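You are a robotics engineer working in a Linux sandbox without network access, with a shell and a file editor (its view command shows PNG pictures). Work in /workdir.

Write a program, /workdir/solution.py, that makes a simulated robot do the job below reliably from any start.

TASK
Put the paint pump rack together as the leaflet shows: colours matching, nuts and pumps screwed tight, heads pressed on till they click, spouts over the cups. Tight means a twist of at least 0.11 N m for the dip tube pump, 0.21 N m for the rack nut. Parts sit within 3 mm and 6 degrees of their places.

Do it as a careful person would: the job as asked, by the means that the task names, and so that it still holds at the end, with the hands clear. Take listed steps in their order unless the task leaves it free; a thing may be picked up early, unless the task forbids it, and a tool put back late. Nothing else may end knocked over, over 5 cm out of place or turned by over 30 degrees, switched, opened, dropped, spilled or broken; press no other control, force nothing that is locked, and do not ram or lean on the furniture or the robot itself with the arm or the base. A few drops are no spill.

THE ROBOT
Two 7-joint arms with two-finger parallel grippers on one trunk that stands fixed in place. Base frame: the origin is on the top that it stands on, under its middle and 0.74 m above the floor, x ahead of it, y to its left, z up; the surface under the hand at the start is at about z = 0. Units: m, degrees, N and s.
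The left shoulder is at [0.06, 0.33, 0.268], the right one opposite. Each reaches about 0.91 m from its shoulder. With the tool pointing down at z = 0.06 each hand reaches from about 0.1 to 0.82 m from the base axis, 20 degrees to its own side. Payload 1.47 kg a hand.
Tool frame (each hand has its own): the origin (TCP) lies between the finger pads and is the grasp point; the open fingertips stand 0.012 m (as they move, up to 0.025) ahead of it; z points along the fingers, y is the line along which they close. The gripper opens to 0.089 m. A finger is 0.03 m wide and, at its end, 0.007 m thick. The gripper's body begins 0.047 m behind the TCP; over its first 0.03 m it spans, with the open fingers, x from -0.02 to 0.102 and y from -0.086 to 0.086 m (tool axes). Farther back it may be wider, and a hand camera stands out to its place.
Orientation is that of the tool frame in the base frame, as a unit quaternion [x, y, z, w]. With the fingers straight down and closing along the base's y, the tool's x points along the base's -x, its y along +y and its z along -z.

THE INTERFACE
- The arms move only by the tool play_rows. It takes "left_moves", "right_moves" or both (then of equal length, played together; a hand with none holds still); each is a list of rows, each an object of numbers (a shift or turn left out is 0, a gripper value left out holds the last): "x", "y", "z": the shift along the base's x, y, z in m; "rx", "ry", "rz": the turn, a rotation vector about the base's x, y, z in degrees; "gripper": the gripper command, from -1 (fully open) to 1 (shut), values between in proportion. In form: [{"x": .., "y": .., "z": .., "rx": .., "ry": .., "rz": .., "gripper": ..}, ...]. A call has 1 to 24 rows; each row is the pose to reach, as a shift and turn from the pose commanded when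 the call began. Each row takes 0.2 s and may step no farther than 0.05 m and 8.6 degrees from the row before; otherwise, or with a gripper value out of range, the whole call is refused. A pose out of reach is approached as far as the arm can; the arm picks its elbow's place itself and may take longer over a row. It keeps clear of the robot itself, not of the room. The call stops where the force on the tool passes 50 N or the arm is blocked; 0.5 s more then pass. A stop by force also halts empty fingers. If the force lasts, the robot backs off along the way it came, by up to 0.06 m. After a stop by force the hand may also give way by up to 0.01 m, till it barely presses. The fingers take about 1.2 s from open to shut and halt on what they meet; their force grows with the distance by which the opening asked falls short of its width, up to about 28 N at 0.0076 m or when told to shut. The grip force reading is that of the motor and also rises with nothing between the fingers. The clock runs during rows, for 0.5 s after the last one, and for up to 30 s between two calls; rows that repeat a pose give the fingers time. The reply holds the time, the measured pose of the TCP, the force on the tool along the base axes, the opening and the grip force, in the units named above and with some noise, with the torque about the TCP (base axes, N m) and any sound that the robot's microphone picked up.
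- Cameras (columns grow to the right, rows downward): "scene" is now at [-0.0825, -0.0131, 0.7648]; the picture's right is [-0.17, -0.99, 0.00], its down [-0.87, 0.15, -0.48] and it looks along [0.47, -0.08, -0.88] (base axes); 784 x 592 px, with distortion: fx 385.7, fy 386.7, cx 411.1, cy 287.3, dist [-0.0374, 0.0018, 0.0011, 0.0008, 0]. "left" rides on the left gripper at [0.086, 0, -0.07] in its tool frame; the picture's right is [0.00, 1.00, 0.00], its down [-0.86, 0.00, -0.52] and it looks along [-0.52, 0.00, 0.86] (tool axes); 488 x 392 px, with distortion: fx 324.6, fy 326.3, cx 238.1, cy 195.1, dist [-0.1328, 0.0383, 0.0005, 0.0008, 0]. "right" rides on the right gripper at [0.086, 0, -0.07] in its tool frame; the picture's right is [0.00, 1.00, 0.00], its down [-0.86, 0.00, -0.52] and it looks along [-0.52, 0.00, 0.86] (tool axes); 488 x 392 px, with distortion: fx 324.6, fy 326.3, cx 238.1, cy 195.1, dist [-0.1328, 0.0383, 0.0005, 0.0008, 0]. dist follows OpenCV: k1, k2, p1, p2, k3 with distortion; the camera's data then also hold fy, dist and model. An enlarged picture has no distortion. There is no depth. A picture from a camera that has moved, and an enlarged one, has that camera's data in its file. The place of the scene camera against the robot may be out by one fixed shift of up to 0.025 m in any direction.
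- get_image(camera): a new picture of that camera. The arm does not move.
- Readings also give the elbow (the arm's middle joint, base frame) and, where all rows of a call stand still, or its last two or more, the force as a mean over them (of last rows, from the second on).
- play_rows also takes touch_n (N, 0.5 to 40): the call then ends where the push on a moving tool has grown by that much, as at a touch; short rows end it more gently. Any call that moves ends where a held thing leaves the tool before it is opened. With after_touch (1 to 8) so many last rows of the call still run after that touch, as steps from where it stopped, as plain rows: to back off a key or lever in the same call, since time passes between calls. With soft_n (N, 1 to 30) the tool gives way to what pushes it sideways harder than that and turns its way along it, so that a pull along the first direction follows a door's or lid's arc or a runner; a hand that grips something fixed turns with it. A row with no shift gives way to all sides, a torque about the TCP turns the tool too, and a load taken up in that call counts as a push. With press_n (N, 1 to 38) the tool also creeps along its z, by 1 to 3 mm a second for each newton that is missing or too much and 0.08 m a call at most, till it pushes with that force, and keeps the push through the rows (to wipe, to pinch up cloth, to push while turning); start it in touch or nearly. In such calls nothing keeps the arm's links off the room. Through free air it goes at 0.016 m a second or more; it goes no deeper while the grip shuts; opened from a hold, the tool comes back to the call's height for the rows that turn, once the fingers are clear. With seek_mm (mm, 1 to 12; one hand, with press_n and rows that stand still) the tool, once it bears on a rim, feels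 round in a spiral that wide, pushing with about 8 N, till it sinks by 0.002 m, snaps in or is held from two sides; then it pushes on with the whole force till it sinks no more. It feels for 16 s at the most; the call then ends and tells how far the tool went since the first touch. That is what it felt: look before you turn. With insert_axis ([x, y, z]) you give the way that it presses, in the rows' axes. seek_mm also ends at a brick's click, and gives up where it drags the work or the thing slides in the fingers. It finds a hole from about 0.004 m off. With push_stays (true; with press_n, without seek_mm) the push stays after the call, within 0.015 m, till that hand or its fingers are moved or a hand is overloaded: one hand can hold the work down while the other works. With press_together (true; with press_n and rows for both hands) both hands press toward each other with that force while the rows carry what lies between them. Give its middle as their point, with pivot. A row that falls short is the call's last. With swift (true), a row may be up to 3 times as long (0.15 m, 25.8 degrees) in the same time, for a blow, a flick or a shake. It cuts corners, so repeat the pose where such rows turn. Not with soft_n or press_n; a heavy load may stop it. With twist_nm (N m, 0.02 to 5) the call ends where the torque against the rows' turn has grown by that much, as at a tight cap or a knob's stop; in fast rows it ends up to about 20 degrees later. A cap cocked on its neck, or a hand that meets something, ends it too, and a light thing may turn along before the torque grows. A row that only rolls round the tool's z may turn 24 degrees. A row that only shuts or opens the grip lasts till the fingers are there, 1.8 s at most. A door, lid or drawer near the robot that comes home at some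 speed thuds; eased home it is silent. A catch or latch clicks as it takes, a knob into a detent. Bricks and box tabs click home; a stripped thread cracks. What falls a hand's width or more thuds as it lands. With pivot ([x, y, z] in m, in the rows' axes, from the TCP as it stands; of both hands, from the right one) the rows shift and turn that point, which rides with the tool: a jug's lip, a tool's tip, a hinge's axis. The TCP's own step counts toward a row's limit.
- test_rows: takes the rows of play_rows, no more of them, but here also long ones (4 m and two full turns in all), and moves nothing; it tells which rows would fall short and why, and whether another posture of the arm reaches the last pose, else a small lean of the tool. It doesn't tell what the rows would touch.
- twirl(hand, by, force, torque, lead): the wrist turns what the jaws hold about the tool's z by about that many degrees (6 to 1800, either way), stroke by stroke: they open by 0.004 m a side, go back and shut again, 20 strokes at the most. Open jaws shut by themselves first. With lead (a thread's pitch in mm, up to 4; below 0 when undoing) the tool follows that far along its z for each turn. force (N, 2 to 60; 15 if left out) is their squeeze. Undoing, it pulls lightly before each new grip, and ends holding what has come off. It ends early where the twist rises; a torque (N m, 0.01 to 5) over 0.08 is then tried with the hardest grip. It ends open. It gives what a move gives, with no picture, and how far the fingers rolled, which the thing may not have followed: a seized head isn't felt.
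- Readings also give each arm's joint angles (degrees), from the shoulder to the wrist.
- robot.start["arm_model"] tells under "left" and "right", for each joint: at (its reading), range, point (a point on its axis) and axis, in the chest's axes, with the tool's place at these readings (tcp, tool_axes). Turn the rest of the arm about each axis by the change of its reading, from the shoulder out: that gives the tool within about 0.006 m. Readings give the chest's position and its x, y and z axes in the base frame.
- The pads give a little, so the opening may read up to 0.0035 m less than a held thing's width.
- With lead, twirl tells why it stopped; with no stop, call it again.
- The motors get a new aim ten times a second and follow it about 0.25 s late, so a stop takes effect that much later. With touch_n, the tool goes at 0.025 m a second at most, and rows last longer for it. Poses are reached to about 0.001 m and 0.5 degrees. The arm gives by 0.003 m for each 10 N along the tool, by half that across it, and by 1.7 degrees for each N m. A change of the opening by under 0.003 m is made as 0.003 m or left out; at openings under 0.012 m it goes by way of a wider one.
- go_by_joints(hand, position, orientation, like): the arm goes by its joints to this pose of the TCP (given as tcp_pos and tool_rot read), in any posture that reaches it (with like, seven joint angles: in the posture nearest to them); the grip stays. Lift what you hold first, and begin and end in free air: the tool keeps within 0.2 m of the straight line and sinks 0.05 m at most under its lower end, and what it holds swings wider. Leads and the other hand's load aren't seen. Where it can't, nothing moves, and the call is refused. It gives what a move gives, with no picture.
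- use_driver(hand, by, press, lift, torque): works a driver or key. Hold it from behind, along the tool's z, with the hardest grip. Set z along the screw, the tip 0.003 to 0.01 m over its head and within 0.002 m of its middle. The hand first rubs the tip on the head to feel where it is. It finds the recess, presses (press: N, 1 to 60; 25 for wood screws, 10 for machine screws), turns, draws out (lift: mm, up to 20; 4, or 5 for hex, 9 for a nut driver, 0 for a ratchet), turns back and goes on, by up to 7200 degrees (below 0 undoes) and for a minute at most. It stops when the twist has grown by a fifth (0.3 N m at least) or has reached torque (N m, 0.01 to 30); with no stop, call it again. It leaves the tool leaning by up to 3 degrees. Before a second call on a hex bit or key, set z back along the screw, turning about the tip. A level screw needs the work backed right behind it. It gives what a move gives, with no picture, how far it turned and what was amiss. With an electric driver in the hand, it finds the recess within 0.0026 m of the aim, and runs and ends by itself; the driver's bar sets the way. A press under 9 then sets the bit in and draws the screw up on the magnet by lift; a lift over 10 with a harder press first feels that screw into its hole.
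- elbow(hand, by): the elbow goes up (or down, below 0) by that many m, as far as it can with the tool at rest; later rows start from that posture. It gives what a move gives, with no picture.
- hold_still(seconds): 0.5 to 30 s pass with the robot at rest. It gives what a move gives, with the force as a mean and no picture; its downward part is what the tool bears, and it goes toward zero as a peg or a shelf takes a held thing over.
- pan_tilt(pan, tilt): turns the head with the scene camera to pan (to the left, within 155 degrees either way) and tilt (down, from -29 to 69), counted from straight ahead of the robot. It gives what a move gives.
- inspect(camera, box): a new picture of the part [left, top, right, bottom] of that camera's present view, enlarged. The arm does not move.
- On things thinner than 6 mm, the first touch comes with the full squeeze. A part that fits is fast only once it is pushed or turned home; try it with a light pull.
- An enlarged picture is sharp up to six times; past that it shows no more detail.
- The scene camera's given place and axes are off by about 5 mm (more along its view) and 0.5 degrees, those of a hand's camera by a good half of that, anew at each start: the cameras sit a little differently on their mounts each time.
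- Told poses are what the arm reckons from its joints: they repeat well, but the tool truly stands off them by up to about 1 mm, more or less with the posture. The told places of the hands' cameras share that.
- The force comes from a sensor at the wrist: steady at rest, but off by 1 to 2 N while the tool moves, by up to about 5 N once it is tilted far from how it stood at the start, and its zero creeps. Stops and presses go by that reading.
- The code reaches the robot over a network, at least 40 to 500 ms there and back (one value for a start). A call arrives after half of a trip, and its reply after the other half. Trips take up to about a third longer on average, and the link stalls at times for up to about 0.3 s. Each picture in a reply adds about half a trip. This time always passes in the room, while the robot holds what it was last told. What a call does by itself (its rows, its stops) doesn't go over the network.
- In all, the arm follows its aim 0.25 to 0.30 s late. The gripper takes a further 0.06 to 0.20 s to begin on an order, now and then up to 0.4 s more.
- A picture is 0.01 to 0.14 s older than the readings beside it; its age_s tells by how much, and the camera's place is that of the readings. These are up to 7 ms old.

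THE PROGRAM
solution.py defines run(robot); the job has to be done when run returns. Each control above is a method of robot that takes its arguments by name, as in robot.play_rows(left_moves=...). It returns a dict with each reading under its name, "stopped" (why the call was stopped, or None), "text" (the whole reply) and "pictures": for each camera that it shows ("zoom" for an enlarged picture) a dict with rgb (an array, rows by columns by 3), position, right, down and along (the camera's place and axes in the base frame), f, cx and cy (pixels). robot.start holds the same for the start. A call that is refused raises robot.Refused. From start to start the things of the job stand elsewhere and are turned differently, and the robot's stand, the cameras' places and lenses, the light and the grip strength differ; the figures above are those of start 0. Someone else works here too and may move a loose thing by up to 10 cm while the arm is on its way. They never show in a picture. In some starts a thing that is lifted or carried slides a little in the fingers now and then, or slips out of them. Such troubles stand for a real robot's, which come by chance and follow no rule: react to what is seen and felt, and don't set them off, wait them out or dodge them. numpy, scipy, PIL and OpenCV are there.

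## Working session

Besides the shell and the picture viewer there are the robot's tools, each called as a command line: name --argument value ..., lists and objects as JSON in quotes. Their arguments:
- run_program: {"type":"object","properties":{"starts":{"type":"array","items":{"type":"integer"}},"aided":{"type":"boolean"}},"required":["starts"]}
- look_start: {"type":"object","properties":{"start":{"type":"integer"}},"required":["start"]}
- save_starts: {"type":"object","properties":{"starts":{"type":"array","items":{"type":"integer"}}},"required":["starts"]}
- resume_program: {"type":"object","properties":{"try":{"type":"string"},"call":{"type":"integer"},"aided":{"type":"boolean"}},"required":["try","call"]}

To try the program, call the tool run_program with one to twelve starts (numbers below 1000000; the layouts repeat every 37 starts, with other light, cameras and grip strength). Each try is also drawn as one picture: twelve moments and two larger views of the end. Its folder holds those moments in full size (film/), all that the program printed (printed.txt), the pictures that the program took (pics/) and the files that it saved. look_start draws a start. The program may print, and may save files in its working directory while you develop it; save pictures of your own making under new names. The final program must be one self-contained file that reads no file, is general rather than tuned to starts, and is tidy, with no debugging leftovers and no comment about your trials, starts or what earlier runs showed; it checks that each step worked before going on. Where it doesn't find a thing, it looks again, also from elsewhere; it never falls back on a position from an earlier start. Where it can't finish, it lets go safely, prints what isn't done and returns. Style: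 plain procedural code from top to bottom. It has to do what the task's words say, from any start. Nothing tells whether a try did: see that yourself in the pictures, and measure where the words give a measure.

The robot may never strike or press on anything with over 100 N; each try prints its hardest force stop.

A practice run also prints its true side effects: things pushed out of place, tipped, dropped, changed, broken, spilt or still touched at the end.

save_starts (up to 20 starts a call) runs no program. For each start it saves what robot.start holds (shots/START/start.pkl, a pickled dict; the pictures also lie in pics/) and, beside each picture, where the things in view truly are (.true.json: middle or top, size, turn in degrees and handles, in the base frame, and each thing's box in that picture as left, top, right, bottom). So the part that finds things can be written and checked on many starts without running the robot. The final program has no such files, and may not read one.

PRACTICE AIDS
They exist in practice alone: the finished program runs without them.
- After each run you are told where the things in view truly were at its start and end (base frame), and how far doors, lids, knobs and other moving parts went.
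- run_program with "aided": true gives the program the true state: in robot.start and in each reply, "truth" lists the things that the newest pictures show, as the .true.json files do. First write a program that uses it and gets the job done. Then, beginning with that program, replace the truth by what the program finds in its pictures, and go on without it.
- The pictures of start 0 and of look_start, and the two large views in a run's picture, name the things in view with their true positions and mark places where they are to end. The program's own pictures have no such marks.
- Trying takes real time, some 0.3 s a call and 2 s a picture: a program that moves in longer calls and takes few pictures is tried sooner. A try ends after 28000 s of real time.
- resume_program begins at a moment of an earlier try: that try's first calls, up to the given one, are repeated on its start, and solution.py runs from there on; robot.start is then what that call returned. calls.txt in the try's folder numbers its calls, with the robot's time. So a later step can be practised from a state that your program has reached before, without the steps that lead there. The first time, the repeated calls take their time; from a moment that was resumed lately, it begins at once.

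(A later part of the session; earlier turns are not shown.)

```bash
cd /workdir; cat src/75_watch.py src/80_plan.py
```

```text
# ---------------------------------------------------------------- keeping track

def bearing(azimuth, tilt):
    return (turn(Z, azimuth) @ turn(Y, tilt))[:3, 2]


def view_of(point, direction, reach, hands=HANDS):
    """A list with a hand's picture of the point, or an empty one if no camera gets there."""
    try:
        return [picture(aim_camera(np.array(point), direction, reach, list(HELD) or hands))]
    except Trouble:
        return []


def find_rack():
    pan, tilt = ROBOT["reading"]["head pan, tilt"]
    for left, down in ((0, 0), (20, 0), (-20, 0), (0, -15)):
        if left or down:
            command("pan_tilt", pan=pan + left, tilt=tilt + down)
        view = ROBOT["lenses"]["scene"] = picture("scene")
        if search("rack", [view], ((0.1, 0.7), both(0.55))):
            return place_of(THINGS["rack"]["pose"])
    raise Trouble("the rack is nowhere to be seen")


def survey():
    """Looks over the whole table, a second time from other places if something is missing."""
    for hand in HANDS:
        park(hand)
    rack = find_rack()
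    views = [close_up("scene", rack + 0.04 * Z, 0.45)]
    views += [close_up("scene", np.array([0.33, rack[1] + y, 0.03]), 0.65) for y in both(0.38)]
    for hand in HANDS:
        side = -MIRROR[hand]
        for azimuth, tilt in ((180, 40), (90 * side, 35), (30 * side, 10)):
            views += view_of(rack + 0.03 * Z, bearing(azimuth, tilt), 0.33, [hand])
        for x, y in ((0.52, 0.14), (0.32, 0.14), (0.12, 0.14), (0.15, 0.45), (0.35, 0.45),
                     (0.55, 0.45)):
            views += view_of((x, rack[1] + side * y, 0), Z, 0.43, [hand])
    calibrate(views)
    if search_table(views):
        search_table(views + second_views(0.4))
    ROBOT["surveyed"] = True
    align_cameras(views + [view for hand in HANDS for view in rolled_views(hand)])
    ROBOT["backdrop"] = [backdrop_of(view) for view in views]
    ROBOT["rack at first"] = THINGS["rack"]["pose"]


def rolled_views(hand):
    """Close pictures of the rack, taken from one place with the wrist rolled all round."""
    rolls = np.copysign(1, joints_of(hand)[6]) * np.array([135, 45, -45, -135])
    for height in (0.09, 0.13, 0.17, 0.21):
        tool = THINGS["rack"]["pose"] @ shift(-0.02, 0, height) @ turn(Y, 180)
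        tools, solids = tool @ turn(Z, np.arange(0, 360, 20)), obstacles(hand)
        joints, costs = postures(hand, tools[:, None], solids)
        if costs.min() < np.inf and solids_gap(balls_at(tools, tool_balls(hand)), solids).min() > 0.01:
            views = []
            for roll in rolls:
                bring(hand, np.r_[joints[costs.argmin(), 0, :6], roll])
                views.append(picture(hand))
            return views
    return []


def second_views(reach):
    middle = place_of(THINGS["rack"]["pose"])[1]
    return [view for y in (0.55, 0.3, 0.02, -0.3, -0.55) for x in (0.15, 0.35, 0.55)
            for view in view_of((x, middle + y, 0), bearing(60 * np.sign(-y), 15), reach)]


def recheck(name, views):
    """Fits a resting thing anew, or seeks it close by, and tells whether its place is still known.
    It does not count as gone where little of it is in sight, or it was wrongly missed before."""
    thing = THINGS[name]
    for view in views:
        cover(view, (name,))
    poses = [fit_resting(thing, thing["pose"], views, 0.003)]
    if name == "rack":
        poses.append(fit(thing, thing["pose"], views, (0.0015, 0.0015, 0, 0, 0, 0.4), 0.002)[0])
    scores, seen = agreement(thing, np.array(poses), views, 0.0006, trust=1)
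    best = -1 if scores[-1] > scores[0] - 0.05 else 0
    pose, score, seen = poses[best], scores[best], seen[best]
    if seen < 0.35:
        return True
    if score > SURE:
        note(name, pose)
        return True
    return (search(name, views, around(place_of(pose), 0.12), True, 1.5 * SURE)
            or seen < len(looks(thing)[0]) / 500 or thing.get("wrongly missed"))


def views_round(point, reach, directions):
    return [view for azimuth, tilt in directions
            for view in view_of(point, bearing(azimuth, tilt), reach)]


def closer_look(name, views, area):
    """Looks closely at the best match for a thing; returns the evidence then, and its pose."""
    score, pose = best_match(name, views, area, True)
    if score < 0.7 * SURE:
        return score, pose
    heart = place_of(pose @ shift(z=HEARTS.get(WANTED[name][0], 0.03)))
    large = name in ("rack", "plate")
    close = views_round(heart, 0.34 if large else 0.24, ((60, 30), (180, 30), (300, 30)))
    views += close
    return best_match(name, close, around(heart, 0.1 if large else 0.04), True)


def places_to_look(last):
    """More and more pictures, each lot with its area: round the pose that a thing last had,
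    all over the table, and into the nooks of the rack and the stand."""
    if last is not None:
        place = place_of(last) * (1, 1, 0) + 0.02 * Z
        yield views_round(place, 0.36, ((0, 0), (0, 35), (120, 35), (240, 35))), around(place, 0.22)
    yield second_views(0.38), table_area()
    for host in {"rack", "stand"} & set(THINGS):
        place = place_of(THINGS[host]["pose"]) + 0.02 * Z
        yield views_round(place, 0.33, [(a, 55) for a in range(0, 360, 45)]), around(place, 0.25)


def find(name):
    """Looks for a thing till it is seen well, and returns the pictures taken on the way."""
    last = (THINGS[name] if name == "rack" else THINGS.pop(name, {})).get("pose")
    views, best = [], (0, None)
    for more, area in places_to_look(last):
        views += more
        best = max(best, closer_look(name, views, area), key=lambda match: match[0])
        if best[0] > 1.5 * SURE:
            break
    if best[0] < SURE:
        raise Trouble(f"the {name} is nowhere to be seen")
    note(name, best[1])
    THINGS[name]["wrongly missed"] = last is not None and distance(last, best[1]) < 0.006
    return views


def looks_at(hand, point, width):
    return [close_up(hand, point, width), close_up("scene", point, width)]


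def measure_hold(hand, views):
    """Finds how the thing lies in the fingers, where it may have slid or swung."""
    name, hold = HELD[hand]
    thing, tool = THINGS[name], tool_of(hand)
    for view in views:
        cover(view, (name,))
    pads = tool @ shift(z=0.012)
    swivel = 4 if thing["kind"] == "head" else 0.5
    aside = 0.05 if thing["kind"] == "nut" else 1  # a nut is too small to show how far off it is
    kept, _ = fit(thing, tool @ hold, views, (0.001, 0.0005, 0.001, 0.4, 0.6, swivel), 0.002, pads)
    steps = np.linspace(-0.015, 0.015, 11)
    x, z, pitch = combinations(aside * steps, steps, range(-30, 31, 5))
    poses = pads @ shift(x, 0, z) @ turn(Y, pitch) @ np.linalg.inv(pads) @ tool @ hold
    scores = agreement(thing, poses, views, 0.002)[0] - 5 * np.hypot(x, z) - np.abs(pitch) / 600
    slid, _ = fit(thing, poses[scores.argmax()], views,
                  (0.002 * aside, 0.0007, 0.002, 0.7, 6, swivel), 0.003, pads)
    scores, _ = agreement(thing, np.array([kept, slid]), views, 0.0006)
    has_slid = scores[1] > max(scores[0] + 0.07, 0.85 * SURE)
    HELD[hand] = name, np.linalg.inv(tool) @ (slid if has_slid else kept)
    return scores.max()
# ---------------------------------------------------------------- planning grips

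# Where a thing can be held: the width there, the places (with y along the line of closing), and
# how far the fingertips go beyond. Only the first grip will do for fitting the thing; the others
# get it upright or out of a tight spot.
GRIPS = {
    "bottle": [(0.052, shift(z=[0.082]), (0.014, 0.008)), (0.052, shift(z=[0.05, 0.02]), (0.008,)),
               (0.026, shift(z=[0.112]), (0.008,))],
    "plate": [(0.047, shift(0, np.linspace(-0.06, 0.06, 7), 0.004) @ turn(Z, 90), (0.0025,))],
    "nut": [(0.030, shift(z=[0.013]), (0.009, 0.004, 0.0)),
            (0.020, shift(z=[0.01]) @ turn(X, 90), (0.002,))],
    "pump": [(0.038, shift(z=[0.011]), (0.008, 0.004)), (0.016, shift(z=[-0.018]), (0.008, 0.004)),
             (0.009, shift(z=[0.045]), (0.006,)), (0.0054, shift(z=[-0.048, -0.07]), (0.004,))],
    "cup": [(0.038, shift(z=[0.034]), (0.011, 0.005)), (0.038, shift(z=[0.02]), (0.008,)),
            (0.040, shift(z=[0.02]) @ turn(X, 90), (0.006,))],
    "head": [(0.029, shift(z=0.018) @ turn(Z, (0, 180, 35, -35, 145, -145)), (0.012, 0.006, 0.001)),
             (0.008, shift(0.034, 0, 0.019) @ turn(X, range(0, 360, 10)), (0.004,)),
             (0.026, shift(z=0.005) @ turn(Z, (90, 270)), (0.003,)),
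             (0.027, shift(z=0.0135) @ turn(X, (90, 270)), (0.004,))]}
# The tool's lean at which a part can be fitted; below 0 the hand's camera hangs lower.
LEANS = {"bottle": range(-24, 25, 12), "plate": range(-24, 25, 12), "nut": [0],
         "pump": range(-75, 1, 15), "cup": range(-36, 37, 12), "head": [0]}
# The tilts at which a part is set down if it cannot be stood up at once. A head that is let go
# at a small one rights itself.
TILTS = {"head": (25, -25, 90, -90), "pump": (), "plate": ()}
STEEPEST = 0.4  # the sine of the greatest slant at which the fingers shut on a thing
SLACKS = (0.014, 0.007)  # how much wider than a thing the fingers open
LIFTS = np.outer([0.14, 0.09, 0.055, 0.03, 0], Z)


def grips_of(kind, fitting):
    """For each grip: its width, the tool's poses in the thing's frame, and what they cost."""
    for width, places, reaches in GRIPS[kind][:1] if fitting else GRIPS[kind]:
        place, lean, reach, aside = combinations(
            range(len(places)), LEANS[kind] if fitting else range(-180, 180, 15), reaches,
            0 if fitting else (0, 0.011, -0.011))
        place = places[place]
        holds = place @ turn(Y, 180 + lean) @ shift(aside, 0, reach - fingertip(width))
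        yield width, likenesses(kind) @ holds[:, None], (
            np.abs(lean) / 30 * fitting + (reaches[0] - reach + np.abs(aside)) * 150
            + np.abs(place[:, 1, 3]) * 30 + np.abs(place[:, 0, 0] * place[:, 0, 1]) * 1.3)


def likenesses(kind):
    """The turns that leave a thing as it is."""
    return turn(Z, np.arange(0, 360, {"bottle": 90, "plate": 180, "head": 360}.get(kind, 15)))


def ways_out(name):
    """Steps in which the thing can be lifted without touching others, the plainest first."""
    kind, pose = THINGS[name]["kind"], THINGS[name]["pose"]
    if sticks(name, pose):
        return [np.outer(LIFTS[:, 2], pose[:3, 2])]
    ways = [LIFTS]
    if kind == "pump":
        ways += [np.outer([1, 1, 1, 0.03 / draw, 0], draw * pose[:3, 2])
                 + np.outer([0.14, 0.06, 0.006, 0.004, 0], Z) for draw in (0.04, 0.08)]
    ways += [LIFTS + np.outer([0.06, 0.06, 0.055, 0.03, 0], bearing(azimuth, 90))
             for azimuth in range(0, 360, 45)]
    balls, solids = thing_balls(kind), thing_solids((name,)) + robot_solids(0)
    steps = np.array([np.linspace(way[:-1], way[1:], 7).reshape(-1, 3) for way in ways])
    gaps = solids_gap(balls_at(moved(pose, steps), balls), solids)
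    wanted = np.minimum(gaps[0, -1] + 0.15 * length(steps) - 0.001, 0.008)
    lack = np.maximum(wanted - gaps, 0).max(1)
    return [ways[i] for i in np.argsort(lack, kind="stable")
            if gaps[i].min() > min(0.001, gaps[0, -1]) - 0.002]


def backed(tools):
    """Where the line of closing slants, the fingers first come and go along their length."""
    return tools @ shift(z=-0.035 * np.abs(tools[..., 2, 1]))


def sweep(tools, lifts):
    """The stages by which the gripper leaves each tool pose."""
    start, above = backed(tools), moved(tools, lifts[3])
    return [tools, start, (2 * start + above) / 3, (start + 2 * above) / 3, above,
            *(moved(tools, lift) for lift in lifts[2::-1])]


def gets_round(name, pose, tools, width, slack=SLACKS[-1], lifts=LIFTS):
    """Whether the open gripper gets to each tool pose clear of the thing itself and the table.
    A thing that is already held may seem to cut into the fingers, but must not do so any deeper."""
    own = placed(pose, SOLIDS[THINGS[name]["kind"]])
    free, overlaps = tools[..., 2, 2] < 0.1, np.zeros(tools.shape[:-2])
    if free.any() and name in [held for held, _ in HELD.values()]:
        shut = balls_at(tools[free], hand_balls(width + 0.003))
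        overlaps[free] = np.minimum(solids_gap(shut, own, 0.002), 0)
    stages = [(tools, 0.003)] + [(stage, slack) for stage in sweep(tools, lifts)[:6]]
    for stage, wider in stages:
        if free.any():
            balls = balls_at(stage[free], hand_balls(width + wider))
            free[free] = ((balls[..., 2] - balls[..., 3] > 0.001).all(-1)
                          & (solids_gap(balls, own, 0.002) >= overlaps[free]))
    return free


def finger_costs(name, pose, tools, width, slack=SLACKS[-1], lifts=LIFTS):
    """How tight it is for the open gripper on its way to each tool pose, given the thing's pose."""
    balls = hand_balls(width + slack)
    solids = thing_solids((name,)) + robot_solids() + room_solids()
    gaps = 0.02 * gets_round(name, pose, tools, width, slack, lifts)
    for stage in sweep(tools, lifts):
        free = gaps > 0.002
        if free.any():
            gaps[free] = np.minimum(gaps[free], solids_gap(balls_at(stage[free], balls), solids, 0.02))
    return np.where(gaps > 0.002, 4 * (1 - gaps / 0.02) ** 2 + 6 * np.abs(tools[..., 2, 1]), np.inf)


def best_reach(hand, tools, costs, lifts=LIFTS, near=None, wrist=None):
    """The cheapest of these tool poses for the arm: its cost, its number and the posture above.
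    Poses that have gone wrong before are left out."""
    for failed, tool in ROBOT["failures"]:
        if failed == hand:
            costs = np.where(alike(tools, tool, 0.015, 20), np.inf, costs)
            costs = costs + (distance(tools, tool) < 0.05)
    order = np.argsort(costs)[:24]
    order = order[np.isfinite(costs[order])]
    if not len(order):
        return np.inf, None, None
    joints, strain = postures(hand, moved(tools[order, None], lifts), obstacles(hand), near)
    rolls = joints[:, 0, 6]
    total = costs[order] + strain + (np.abs(rolls - joints_of(hand)[6]) / 600 if wrist is None
                                     else np.abs(rolls - MIRROR[hand] * wrist) / 25)
    return total.min(), order[total.argmin()], joints[total.argmin(), 0]


def plan_pick(name, goals, fitting):
    """How to pick the thing up so that the same hand can put it at one of the goals, or None."""
    pose, ways = THINGS[name]["pose"], ways_out(name)
    for width, holds, likings in grips_of(THINGS[name]["kind"], fitting):
        useful = (gets_round(name, goals[0], goals[0] @ holds, width).any(1)
                  & (np.abs((pose @ holds)[..., 2, 1]) < STEEPEST).any(1))
        holds, likings = holds[useful], likings[useful]
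        puts = np.full((len(holds), len(goals), holds.shape[1]), np.nan)
        for lifts, slack in itertools.product(ways, SLACKS):
            picks = finger_costs(name, pose, pose @ holds, width, slack, lifts)
            picks[np.abs((pose @ holds)[..., 2, 1]) > STEEPEST] = np.inf
            new = np.isfinite(picks.min(1)) & np.isnan(puts[:, 0, 0])
            for i, goal in enumerate(goals):
                puts[new, i] = finger_costs(name, goal, goal @ holds[new], width)
            least, best = likings + picks.min(1) + puts.min((1, 2)), {"cost": np.inf}
            for i, hand in itertools.product(np.argsort(least)[:30], HANDS):
                if not least[i] < best["cost"] - 1:
                    break
                cost, j, joints = best_reach(hand, pose @ holds[i], picks[i] + likings[i], lifts)
                if cost < best["cost"]:
                    tools = (goals[:, None] @ holds[i]).reshape(-1, 4, 4)
                    cost += best_reach(hand, tools, puts[i].ravel(), near=joints)[0]
                if cost < best["cost"]:
                    best = {"cost": cost, "hand": hand, "joints": joints, "lifts": lifts,
                            "grip": holds[i, j], "width": width, "slack": slack}
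            if np.isfinite(best["cost"]):
                return best
    return None


def plan_put(hand, goals, wrist=None):
    """Where the held thing is to go, of the goals and their likenesses, and the posture above;
    None if it cannot be put there as it is held."""
    name, hold = HELD[hand]
    poses = goals[:, None] @ likenesses(THINGS[name]["kind"])
    tools = poses @ np.linalg.inv(hold)
    costs = [finger_costs(name, goal, own, THINGS[name]["width"]) for goal, own in zip(goals, tools)]
    cost, best, joints = best_reach(hand, tools.reshape(-1, 4, 4), np.ravel(costs),
                                    near=joints_of(hand), wrist=wrist)
    return (poses.reshape(-1, 4, 4)[best], joints) if np.isfinite(cost) else None


def on_table(kind, pose):
    """The pose moved straight up or down till the part touches the table."""
    balls = balls_at(pose, thing_balls(kind))
    return moved(pose, -(balls[:, 2] - balls[:, 3]).min() * Z)


def free_places(name, stance):
    """Poses in that stance on the bare table, near the rack but clear of all else."""
    kind, middle = THINGS[name]["kind"], place_of(THINGS["rack"]["pose"])[1]
    yaws = range(90, 271, 45) if kind in ("pump", "plate") else range(0, 360, 45)
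    if kind in ("bottle", "nut", "cup") and stance[2, 2] > 0.999:
        yaws = range(0, 90, 15)
    x, y = combinations(np.arange(0.18, 0.55, 0.025), middle + np.arange(-0.45, 0.46, 0.025))
    places = []
    for yaw in [yaw for yaw in yaws if not alike(turn(Z, yaw) @ stance, THINGS[name]["pose"], 9, 25)]:
        poses = shift(x, y) @ turn(Z, yaw) @ on_table(kind, moved(stance, -place_of(stance)))
        gaps = solids_gap(balls_at(poses, thing_balls(kind)), thing_solids() + robot_solids(), 0.07)
        costs = np.hypot(x - 0.35, y - 0.7 * middle) * 4 - gaps * 60
        for _ in range(2):
            best = costs.argmin()
            places += [poses[best]] * int(gaps[best] > 0.015)
            costs[distance(poses, poses[best]) < 0.1] = np.inf
    return np.reshape(places, (-1, 4, 4))


def resting_places(name):
    """Sets of places at which to set a part down: as it is needed, else on its side, else as it
    lies, and one that is already held also askew. For grips in which the fingers reach below it,
    each set comes again a little higher."""
    kind = THINGS[name]["kind"]
    needed = turn(Y, 90 * (kind == "pump"))
    stances = [needed, *turn(X, TILTS.get(kind, [90]))]
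    stances += [THINGS[name]["pose"]] * (kind != "plate")
    for _, hold in HELD.values():
        askew = turn(Y, range(135, 226, 15)) @ hold
        stances += sorted(askew, key=lambda stance: abs(stance[2, 2] - needed[2, 2]))
    for stance in stances:
        places = free_places(name, stance)
        if len(places):
            yield from (places, moved(places, 0.018 * Z))


def plan_stroke(spots, way, solids):
    """How a corner of the shut fingertips can go that way from one of the spots:
    the hand, its posture above, the tool's pose on the spot, and the way; or None."""
    spot, yaw, aside, lean = combinations(range(len(spots)), range(0, 360, 15), (0, 15, -15),
                                          (25, -25, 45, -45, 65, -65))
    tools = (shift(*spots[spot].T) @ turn(Z, yaw) @ turn(X, aside) @ turn(Y, 180 + lean)
             @ shift(0.015 * np.sign(lean), 0, -fingertip(0)))
    path = np.r_[LIFTS + 0.04 * unit(way), np.linspace(0 * way, way, 9), [way + LIFTS[1]]]
    gaps = np.min([solids_gap(balls_at(moved(tools, step), hand_balls(0)), solids + TABLE, 0.02)
                   for step in path], 0)
    off_middle = spots[spot] - spots.mean(0)
    costs = (np.where(gaps > 0.002, 4 * (1 - gaps / 0.02) ** 2, np.inf) + np.abs(aside) / 15
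             + 20 * length(off_middle) - 25 * off_middle @ unit(way))
    plans = [(*best_reach(hand, tools, costs, path), hand) for hand in HANDS]
    cost, best, joints, hand = min(plans, key=lambda plan: plan[0])
    return (hand, joints, tools[best], way) if np.isfinite(cost) else None


def plan_drag(name):
    """A stroke that drags the part to where it has more room, or None."""
    kind, pose = THINGS[name]["kind"], THINGS[name]["pose"]
    solids = thing_solids((name,)) + robot_solids() + room_solids()
    balls = balls_at(pose, thing_balls(kind))
    spots = (0.042, -0.042, 0.12, -0.12) if kind == "plate" else [0]
    spots = place_of(pose @ shift(0, spots, HEARTS[kind]))
    near = length((balls[:, :3] - spots[:, None])[..., :2]) < 0.015
    spots[:, 2] = np.where(near, balls[:, 2] + balls[:, 3], 0).max(1)
    far, azimuth = combinations((0.04, 0.08, 0.14, 0.22, 0.3), range(0, 360, 15))
    ways = place_of(turn(Z, heading(pose[:3, 0]) + azimuth) @ shift(far))
    steps = np.linspace(0 * ways, ways, 16, axis=1)
    gaps = solids_gap(balls_at(shift(*steps.T).swapaxes(0, 1), balls), solids)
    ends = spots.mean(0) + ways
    room = solids_gap(ball_row(ends, ends + 0.12 * Z, 0, 7), solids, 0.09)
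    costs = np.where(gaps.min(1) > min(gaps[0, 0], 0.006) - 0.002, 8 * far - 60 * room, np.inf)
    return first(plan_stroke(spots, ways[i], solids)
                 for i in np.argsort(costs)[:16] if np.isfinite(costs[i]))
```

```bash
cd /workdir; cat src/85_handle.py src/90_job.py
```

```text
# ---------------------------------------------------------------- picking and carrying

def holds(hand, width):
    return abs(opening_of(hand) - width) < min(0.007, 0.7 * width)


def held_pose(hand):
    return tool_of(hand) @ HELD[hand][1]


def tool_for(hand, pose, height=0.0):
    """The tool's pose at which the held thing is that high over the pose."""
    return moved(pose, height * Z) @ np.linalg.inv(HELD[hand][1])


def let_go(hand):
    pose, (name, _) = held_pose(hand), HELD.pop(hand)
    THINGS[name]["pose"] = pose
    set_opening(hand, THINGS[name]["width"] + SLACKS[-1])


def check_grip(hand):
    name = HELD[hand][0]
    if not holds(hand, THINGS[name]["width"]):
        raise Trouble(f"the {name} is not between the fingers as it should be")


def loose_things_near(point, reach):
    gaps = {name: solids_gap(np.r_[point, 0][None], placed(thing["pose"], SOLIDS[thing["kind"]]), 1)
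            for name, thing in THINGS.items() if "seat" not in thing and name != "leaflet"}
    return sorted((name for name in gaps if gaps[name] < reach), key=gaps.get)


def look_round(hand, name):
    """Checks a thing and its neighbours from above; tells whether all is as it was noted."""
    place = place_of(THINGS[name]["pose"])
    views = [picture(hand), close_up("scene", place, 0.35)]
    near = {other: THINGS[other]["pose"] for other in loose_things_near(place, 0.11)}
    if not recheck(name, views):
        find(name)
        return False
    for other in near:
        if other != name:
            recheck(other, views)
    return all(alike(THINGS[other]["pose"], pose, 0.006, 15) for other, pose in near.items())


def grasp(name, plan):
    """Picks the thing up as planned, unless it turns out to lie elsewhere; tells which."""
    hand, lifts, width = plan["hand"], plan["lifts"], plan["width"]
    ROBOT["attempt"] = hand, THINGS[name]["pose"] @ plan["grip"]
    bring(hand, plan["joints"])
    set_opening(hand, width + plan["slack"])
    if not look_round(hand, name):
        return False
    before = THINGS[name]["pose"]
    if any(slide(hand, moved(before @ plan["grip"], lift), touch_n=6) for lift in lifts[2:4]):
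        raise Trouble(f"something is in the way above the {name}")
    known = recheck(name, looks_at(hand, place_of(before), 0.16))
    if known and alike(THINGS[name]["pose"], before, 0.005, 15):
        tool = THINGS[name]["pose"] @ plan["grip"]
        settle(hand, moved(tool, lifts[3]))
        stopped = any(slide(hand, stage, touch_n=5) for stage in (backed(tool), tool))
        if distance(tool, tool_of(hand)) > (0.002 if stopped else 0.004):
            raise Trouble(f"the fingers do not get round the {name}")
        set_opening(hand, width - 0.012)
        THINGS[name]["width"], HELD[hand] = width, (name, np.linalg.inv(plan["grip"]))
        check_grip(hand)
        ROBOT["handled"].add(name)
    else:
        tool, lifts = before @ plan["grip"], lifts[:3]
    for lift in lifts[3::-1]:
        slide(hand, moved(tool, lift), 0.015)
        if hand in HELD:
            check_grip(hand)
    return hand in HELD


def watch(hand, point, width):
    """Looks how the held thing lies in the fingers and, over the rack, where that stands."""
    check_grip(hand)
    views = looks_at(hand, point, width)
    measure_hold(hand, views)
    over_rack = length((point - place_of(THINGS["rack"]["pose"]))[:2]) < 0.16
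    if not recheck("rack", views) and over_rack:
        find("rack")
    return views


def carry(hand, goals_of, wrist=None):
    """Takes the held thing to high above a goal, and returns that goal. The goals come in sets,
    of which the first that is within reach counts."""
    name = HELD[hand][0]
    for _ in range(4):
        rack, hold = THINGS["rack"]["pose"], HELD[hand][1]
        plan = first(plan_put(hand, goals, wrist) for goals in goals_of(name))
        if not plan:
            raise Trouble(f"the {name} cannot be put there as it is held")
        goal, joints = plan
        ROBOT["attempt"] = hand, tool_for(hand, goal)
        travel(hand, joints)
        watch(hand, place_of(goal) + 0.05 * Z, 0.4)
        if (alike(rack, THINGS["rack"]["pose"], 0.006, 3) and alike(hold, HELD[hand][1], 0.006, 4)
                and alike(tool_of(hand), tool_for(hand, goal, LIFTS[0, 2]), 0.02, 8)):
            return goal
    raise Trouble(f"the {name} or the rack keeps shifting")


def set_down(hand):
    """Puts the held thing on a free spot of the table."""
    name = HELD[hand][0]
    goal = carry(hand, resting_places)
    slide(hand, tool_for(hand, goal, 0.02), touch_n=6)
    goal = on_table(THINGS[name]["kind"], goal)
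    tool = tool_for(hand, goal, -0.008)
    balls = balls_at(tool, hand_balls(THINGS[name]["width"] + SLACKS[-1]))
    slide(hand, moved(tool, max((balls[:, 3] - balls[:, 2]).max(), 0) * Z), 0.003, touch_n=3)
    check_grip(hand)
    let_go(hand)
    note(name, goal)
    slide(hand, backed(tool_of(hand)))
    rise(hand, 0.12)
    look_round(hand, name)


def relay(name):
    """Moves a loose part to a free spot and stands it up if it can; tells whether it saw a way."""
    plan = first(plan_pick(name, goals, False) for goals in resting_places(name))
    if plan and grasp(name, plan):
        set_down(plan["hand"])
        ROBOT["failures"].clear()
    return bool(plan)


def drag(name):
    """Drags a part out of a spot that is too tight for a grip; tells whether it saw a way."""
    plan, before = plan_drag(name), THINGS[name]["pose"]
    if plan:
        hand, joints, tool, way = plan
        ROBOT["attempt"] = hand, tool
        bring(hand, joints)
        if look_round(hand, name):
            set_opening(hand, 0)
            for lift in (0.012 * Z + 0.04 * unit(way), 0.012 * Z):
                slide(hand, moved(tool, lift), touch_n=4)
            slide(hand, moved(tool, -0.02 * Z), 0.002, touch_n=3)
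            slide(hand, moved(tool_of(hand), way), 0.008, press_n=4, insert_axis=[0, 0, -1])
            note(name, moved(before, difference(tool_of(hand), tool)[0] * (1, 1, 0)))
            rise(hand, LIFTS[0, 2])
            find(name)
            if distance(before, THINGS[name]["pose"]) < 0.01:
                raise Trouble(f"the {name} does not follow the fingers")
    return bool(plan)
# ---------------------------------------------------------------- fitting the parts

THREADS = {"nut": (1.5, 0.29), "pump": (4.0, 0.16)}  # pitch in mm, and the twist to reach in N m
WOUND_BACK = -135  # the right wrist's angle that leaves room to start a thread


def aim_of(name, rough, views=()):
    """The part's exact goal near a rough one; bottles and pumps have some play on the rack."""
    kind, colour = WANTED[name]
    poses = (seats_of(name)[:, None] @ likenesses(kind)).reshape(-1, 4, 4)
    goal = poses[np.abs(poses - rough).sum((1, 2)).argmin()]
    below = {"pump": THINGS.get(f"{colour} bottle"), "head": THINGS.get(f"{colour} pump"),
             "cup": {"kind": "cup ring", "colour": None, "pose": moved(goal, -BASE_TOP * Z)}}.get(kind)
    if below and views:
        pose, _ = fit(below, below["pose"], views, (0.0015, 0.0015, 0, 0, 0, 0), 0.002)
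        goal = moved(goal, place_of(pose) - place_of(below["pose"]))
    return goal


def pull_rack(name):
    """Draws the rack off the leaflet by its middle pump if the part has fallen in behind it,
    but keeps it within 5 cm of where it stood. Tells whether it saw a way."""
    rack = THINGS["rack"]["pose"]
    behind, aside, _ = difference(THINGS[name]["pose"], rack)[0]
    far = 0.042 - distance(rack, ROBOT["rack at first"])
    handle = first(part for part in ("yellow head", "yellow pump") if part not in missing())
    if not handle or behind < 0.02 or abs(aside) > 0.25 or far < 0.015:
        return False
    hand, _ = grip_from_above(handle)
    before = tool_of(hand)
    slide(hand, moved(before, -far * X), 0.003, touch_n=20)
    let_go(hand)
    note("rack", moved(rack, difference(tool_of(hand), before)[0] * (1, 1, 0)))
    rise(hand, 0.1)
    find("rack")
    if distance(rack, THINGS["rack"]["pose"]) < 0.01:
        raise Trouble("the rack does not follow the hand")
    return True


def hampers(other, name):
    balls = balls_at(THINGS[name]["pose"], thing_balls(THINGS[name]["kind"]))
    return solids_gap(balls, placed(THINGS[other]["pose"], SOLIDS[THINGS[other]["kind"]])) < 0.045


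def make_room(name):
    """Moves the part to where it is easier to take, or else something that is in its way."""
    others = [other for other in loose_things_near(place_of(THINGS[name]["pose"]), 0.18)
              if other != name and THINGS[other]["kind"] in GRIPS and hampers(other, name)]
    if not (any(map(relay, [name] + others)) or drag(name) or pull_rack(name)):
        ROBOT["failures"].clear()
        find(name)
        raise Trouble(f"there is no way to take hold of the {name}")


def take(name):
    """Gets the part into a hand in such a way that it can be fitted, and tells which hand.
    Coming to the same place twice without getting on counts as a failure."""
    tried = []
    for _ in range(12):
        plan = plan_pick(name, seats_of(name), True)
        if not plan:
            make_room(name)
        elif grasp(name, plan):
            return plan["hand"]
        hand, tool = ROBOT["attempt"]
        if any(hand == other and alike(tool, earlier, 0.015, 20) for other, earlier in tried):
            ROBOT["failures"].append((hand, tool))
        tried.append((hand, tool))
    raise Trouble(f"the {name} could not be picked up")


def hover(hand, name):
    """Brings the held part to just above the rack, and returns its goal there."""
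    kind = WANTED[name][0]
    clear = FITS[kind][2] - FITS[kind][1] + 0.006
    for _ in range(3):
        goal = carry(hand, lambda name: [seats_of(name)], WOUND_BACK if kind == "nut" else None)
        goal = aim_of(name, goal)
        tool = tool_for(hand, goal, clear + 0.004)
        if slide(hand, tool, touch_n=6):
            check_grip(hand)
            raise Trouble(f"something is in the way of the {name}")
        views = watch(hand, place_of(goal) + clear * Z, 0.3 if kind == "plate" else 0.17)
        goal = aim_of(name, goal, views)
        if alike(tool_of(hand), tool_for(hand, goal, clear + 0.004), 0.008, 5):
            settle(hand, tool_for(hand, goal, clear))
            return goal
        rise(hand, 0.06)
    raise Trouble(f"the {name} or the rack keeps shifting")


def height_over(hand, goal):
    return place_of(held_pose(hand))[2] - place_of(goal)[2]


def load_of(hand):
    return np.array([ROBOT["reading"][hand + "_force"], ROBOT["reading"][hand + "_torque"]])


def bearing_side(hand):
    """Presses lightly, and tells by the torque on which side of its axis the held part bears."""
    before = load_of(hand)
    play(hand, [row_of(-0.002 * Z, NONE)] * 3)
    force, torque = load_of(hand) - before
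    torque += np.cross(place_of(tool_of(hand)) - place_of(held_pose(hand)), force)
    return unit(np.cross(force, torque) * (1, 1, 0)) * (force[2] > 1.5)


def feel_in(hand, name, goal, has_taken):
    """Lowers the part at its goal, and then at places round it, till it takes.
    A pump's collar is instead moved on to the side at which it bears on the neck."""
    kind, aim = WANTED[name][0], goal
    if kind == "pump" and slide(hand, tool_for(hand, goal, 0.013), touch_n=4):
        raise Trouble(f"the tube of the {name} does not go in")
    for ring, azimuth in [*itertools.product((1, 1.8), (0, 180, 120, 300, 240, 60)), (0, 0)]:
        slide(hand, tool_for(hand, aim, -0.005), 0.001 if kind == "pump" else 0.004, touch_n=4)
        check_grip(hand)
        if has_taken(hand, aim):
            return
        if kind == "pump":
            aim = moved(aim, FITS[kind][3] * bearing_side(hand))
        else:
            aim = moved(goal, ring * FITS[kind][3] * bearing(azimuth + 30 * ring, 90))
        rise(hand, 0.004)
        slide(hand, tool_for(hand, aim, height_over(hand, goal)))
    raise Trouble(f"the {name} does not go in")


def is_down(hand, goal):
    return height_over(hand, goal) < 0.0035


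def roll(hand, degrees):
    """Turns the held part clockwise about its own axis under a light push."""
    for _ in range(2):
        pivot = place_of(held_pose(hand)) - place_of(tool_of(hand))
        play(hand, [{"rz": -degrees * i / 32} for i in range(1, 17)], press_n=5, pivot=pivot.tolist())


def thread_takes(hand, goal):
    """Turns the part against its thread, and tells whether that draws it down."""
    if not is_down(hand, goal):
        return False
    play(hand, [{}] * 8, press_n=5)
    before, room = height_over(hand, goal), min(165 - MIRROR[hand] * joints_of(hand)[6], 270)
    roll(hand, room)
    if height_over(hand, goal) < before - 0.0004:
        return True
    roll(hand, -room)
    return False


def push_straight(hand, tool, most, deepest):
    """Pushes down along the tool pose's line till a click is heard, which it tells, or till the
    force or depth is reached. The arm would bend aside under the load, so each step is righted."""
    for _ in range(45):
        by, spin = difference(tool, tool_of(hand))
        if clicked() or ROBOT["reading"][hand + "_force"][2] > most or by[2] > deepest:
            break
        if play(hand, [row_of(by * (0.8, 0.8, 0) - 0.0015 * Z, 0.8 * spin)])["stopped"]:
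            break
    return clicked()


def clicked():
    return "snap" in ROBOT["sounds"] or "click" in ROBOT["sounds"]


def ease_off(hand, tool):
    """Takes the push away again, along the same line."""
    for _ in range(12):
        force = ROBOT["reading"][hand + "_force"][2]
        if force < 4:
            return
        by, spin = difference(tool, tool_of(hand))
        play(hand, [row_of(by * (1, 1, 0) + min(0.0004 * force, 0.005) * Z, spin)])


def stem_enters(hand, goal):
    """Pushes the head on, and tells whether it has gone over the stem."""
    tool, before = tool_for(hand, goal), height_over(hand, goal)
    entered = push_straight(hand, tool, 19, 0.014) or height_over(hand, goal) < before - 0.0025
    if entered:
        push_straight(hand, tool, 38, 0.014)
    ease_off(hand, tool)
    return entered


def upright_tool(hand, point):
    """The tool pointing down at the point, turned as it is now."""
    return shift(*point) @ turn(Z, heading(tool_of(hand)[:3, 1]) - 90) @ turn(Y, 180)


def thumb_press(hand, name):
    """Presses a head home with the shut fingertips."""
    top = place_of(THINGS[name]["pose"]) * (1, 1, 0) + (FITS["head"][0] + 0.027) * Z
    tool = upright_tool(hand, top + fingertip(0) * Z)
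    rise(hand, 0.045)
    set_opening(hand, 0)
    settle(hand, moved(tool, 0.016 * Z))
    slide(hand, tool, 0.003, touch_n=4)
    push_straight(hand, tool, 45, 0.003)
    ease_off(hand, tool)
    if not clicked():
        raise Trouble(f"the {name} does not click on")


def grip_from_above(name):
    """Takes hold of a part that has been put on the rack; returns the hand and the goal."""
    kind = WANTED[name][0]
    width = THINGS[name]["width"] = GRIPS[kind][0][0]
    grip = shift(z=0.005 + fingertip(width)) @ turn(Y, 180)
    goal = aim_of(name, THINGS[name]["pose"])
    tools = goal @ likenesses(kind) @ grip
    costs = finger_costs(name, goal, tools, width)
    reaches = {hand: best_reach(hand, tools, costs, wrist=WOUND_BACK) for hand in HANDS}
    hand = min(HANDS, key=lambda hand: reaches[hand][0])
    cost, best, joints = reaches[hand]
    if np.isinf(cost):
        raise Trouble(f"no hand gets at the {name} from above")
    ROBOT["attempt"] = hand, tools[best]
    bring(hand, joints)
    set_opening(hand, width + SLACKS[0])
    goal = tools[best] @ np.linalg.inv(grip)
    for height, extent in ((LIFTS[0, 2], 0.4), (0.03, 0.17)):
        slide(hand, moved(goal @ grip, height * Z), touch_n=6)
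        views = looks_at(hand, place_of(goal) + 0.01 * Z, extent)
        if not recheck("rack", views):
            rise(hand, 0.1)
            find("rack")
            raise Trouble("the rack was not seen in its place")
        goal = aim_of(name, goal, views)
    settle(hand, moved(goal @ grip, 0.03 * Z))
    if slide(hand, goal @ grip, touch_n=5):
        raise Trouble(f"the fingers do not get round the {name}")
    set_opening(hand, width - 0.012)
    HELD[hand] = name, np.linalg.inv(grip)
    check_grip(hand)
    return hand, goal


def tighten(hand, name):
    """Screws a part whose thread has taken down till the twist has grown enough."""
    kind, pose = WANTED[name][0], THINGS[name]["pose"]
    pitch, torque = THREADS[kind]
    lowest = FITS[kind][0] + 0.004 + fingertip(THINGS[name]["width"])
    height = place_of(pose)[2] - FITS[kind][0] + lowest + 0.001
    for _ in range(8):
        settle(hand, upright_tool(hand, np.r_[place_of(pose)[:2], height]))
        reply = command("twirl", hand=hand, by=1800, lead=pitch, torque=torque)
        if "torque asked" in (reply["stopped"] or ""):
            return
        if "hold nothing" in (reply["stopped"] or ""):
            break
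        height = max(place_of(tool_of(hand))[2], lowest)
    raise Trouble(f"the {name} does not get tight")


def check_seat(hand, name, goal):
    """Looks whether a part that has been let go sits in its place, and notes it there."""
    thing = THINGS[name]
    home = goal.copy()
    home[2, 3] = FITS[thing["kind"]][0]
    thing["pose"] = home
    seat = np.linalg.inv(THINGS["rack"]["pose"]) @ home
    views = looks_at(hand, place_of(home) + 0.02 * Z, 0.38 if name == "plate" else 0.25)
    recheck("rack", views)
    for view in views:
        cover(view, (name,))
    pose, _ = fit(thing, THINGS["rack"]["pose"] @ seat, views, (0.002, 0.002, 0.002, 1, 1, 2), 0.003)
    (score,), _ = agreement(thing, pose[None], views, 0.0006)
    if score < 0.6 * SURE or not alike(pose, THINGS["rack"]["pose"] @ seat, 0.004, 6):
        raise Trouble(f"the {name} is not seen in its place")
    thing["seat"] = seat
    note("rack", THINGS["rack"]["pose"])


def put_on(name):
    """Takes a part to the rack and lets it go once it has taken; returns the hand and the goal."""
    kind = WANTED[name][0]
    hand = take(name)
    goal = hover(hand, name)
    ROBOT["sounds"] = ""
    feel_in(hand, name, goal, {"nut": thread_takes, "head": stem_enters}.get(kind, is_down))
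    if kind == "pump":
        let_go(hand)
        rise(hand, 0.12)
        hand, goal = grip_from_above(name)
        slide(hand, tool_for(hand, goal, -0.005), 0.003, touch_n=3)
        if not any(thread_takes(hand, goal) for _ in range(3)):
            raise Trouble(f"the thread of the {name} does not take")
    THINGS[name]["caught"] = kind in ("nut", "pump", "head")
    return hand, goal


def mount(name):
    """Fits a part to the rack. One that has caught there in an earlier attempt stays on."""
    kind = WANTED[name][0]
    hand, goal = grip_from_above(name) if THINGS[name].get("caught") else put_on(name)
    let_go(hand)
    if kind in THREADS:
        tighten(hand, name)
    if kind == "head" and not clicked():
        thumb_press(hand, name)
    rise(hand, 0.1)
    check_seat(hand, name, goal)


# ---------------------------------------------------------------- the job

STEPS = [name for kind in ("bottle", "plate", "nut", "pump", "cup", "head")
         for name in WANTED if WANTED[name][0] == kind]
MOST_MISHAPS = 10  # with any one part
PATIENCE = 9000  # seconds after which no new attempt is begun


def missing():
    return [name for name in STEPS if "seat" not in THINGS.get(name, {})]


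def dropped(hand):
    return hand in HELD and not holds(hand, THINGS[HELD[hand][0]]["width"])


def take_stock(views):
    """Checks what a falling part may have hit: the loose things, and the cups in their rings."""
    for name in loose_things_near(place_of(THINGS["rack"]["pose"]), 1):
        recheck(name, views)
    for name, cup in THINGS.items():
        if cup["kind"] == "cup" and "seat" in cup:
            before, front = cup["pose"], -THINGS["rack"]["pose"][:3, 0]
            views = view_of(place_of(before) + 0.03 * Z, unit(front + 2 * Z), 0.25)
            if not (recheck(name, views) and alike(cup["pose"], before, 0.008, 20)):
                del cup["seat"]


def recover():
    """Gets the hands clear after a mishap, and looks for whatever has left them."""
    for hand in HANDS:
        lost = dropped(hand) and HELD[hand][0]
        if lost:
            let_go(hand)
        if place_of(tool_of(hand))[2] < 0.28:
            rise(hand, 0.12, 0.01)
        if hand in HELD:
            set_down(hand)
        if lost:
            take_stock(find(lost))


def assemble():
    """Fits the parts in the leaflet's order, with several attempts at each."""
    mishaps, tidy = [], True
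    while (missing() and mishaps.count(missing()[0]) < MOST_MISHAPS
           and ROBOT["reading"]["time"] < PATIENCE):
        name, ROBOT["attempt"] = missing()[0], None
        try:
            if not tidy:
                recover()
            elif name not in THINGS:
                find(name)
            else:
                mount(name)
            tidy = True
        except (Trouble, ROBOT["link"].Refused) as trouble:
            print(f"{name}: {trouble}")
            mishaps, tidy = mishaps + [name], False
            if ROBOT["attempt"]:
                ROBOT["failures"].append(ROBOT["attempt"])


def stow(hand):
    """Leaves the hand empty and out of the way, whatever has gone before."""
    if hand in HELD and not dropped(hand):
        try:
            set_down(hand)
        except (Trouble, ROBOT["link"].Refused):
            slide(hand, moved(tool_of(hand), -place_of(tool_of(hand))[2] * Z), touch_n=4)
    if hand in HELD:
        let_go(hand)
    if place_of(tool_of(hand))[2] < 0.22:
        rise(hand, 0.1)
    with contextlib.suppress(Trouble):
        park(hand)


def run(robot):
    wake(robot)
    try:
        survey()
        assemble()
    except (Trouble, robot.Refused) as trouble:
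        print(trouble)
    for hand in HANDS:
        stow(hand)
    print(f"Not done: {', '.join(missing())}." if missing() else "The rack is put together.")
```

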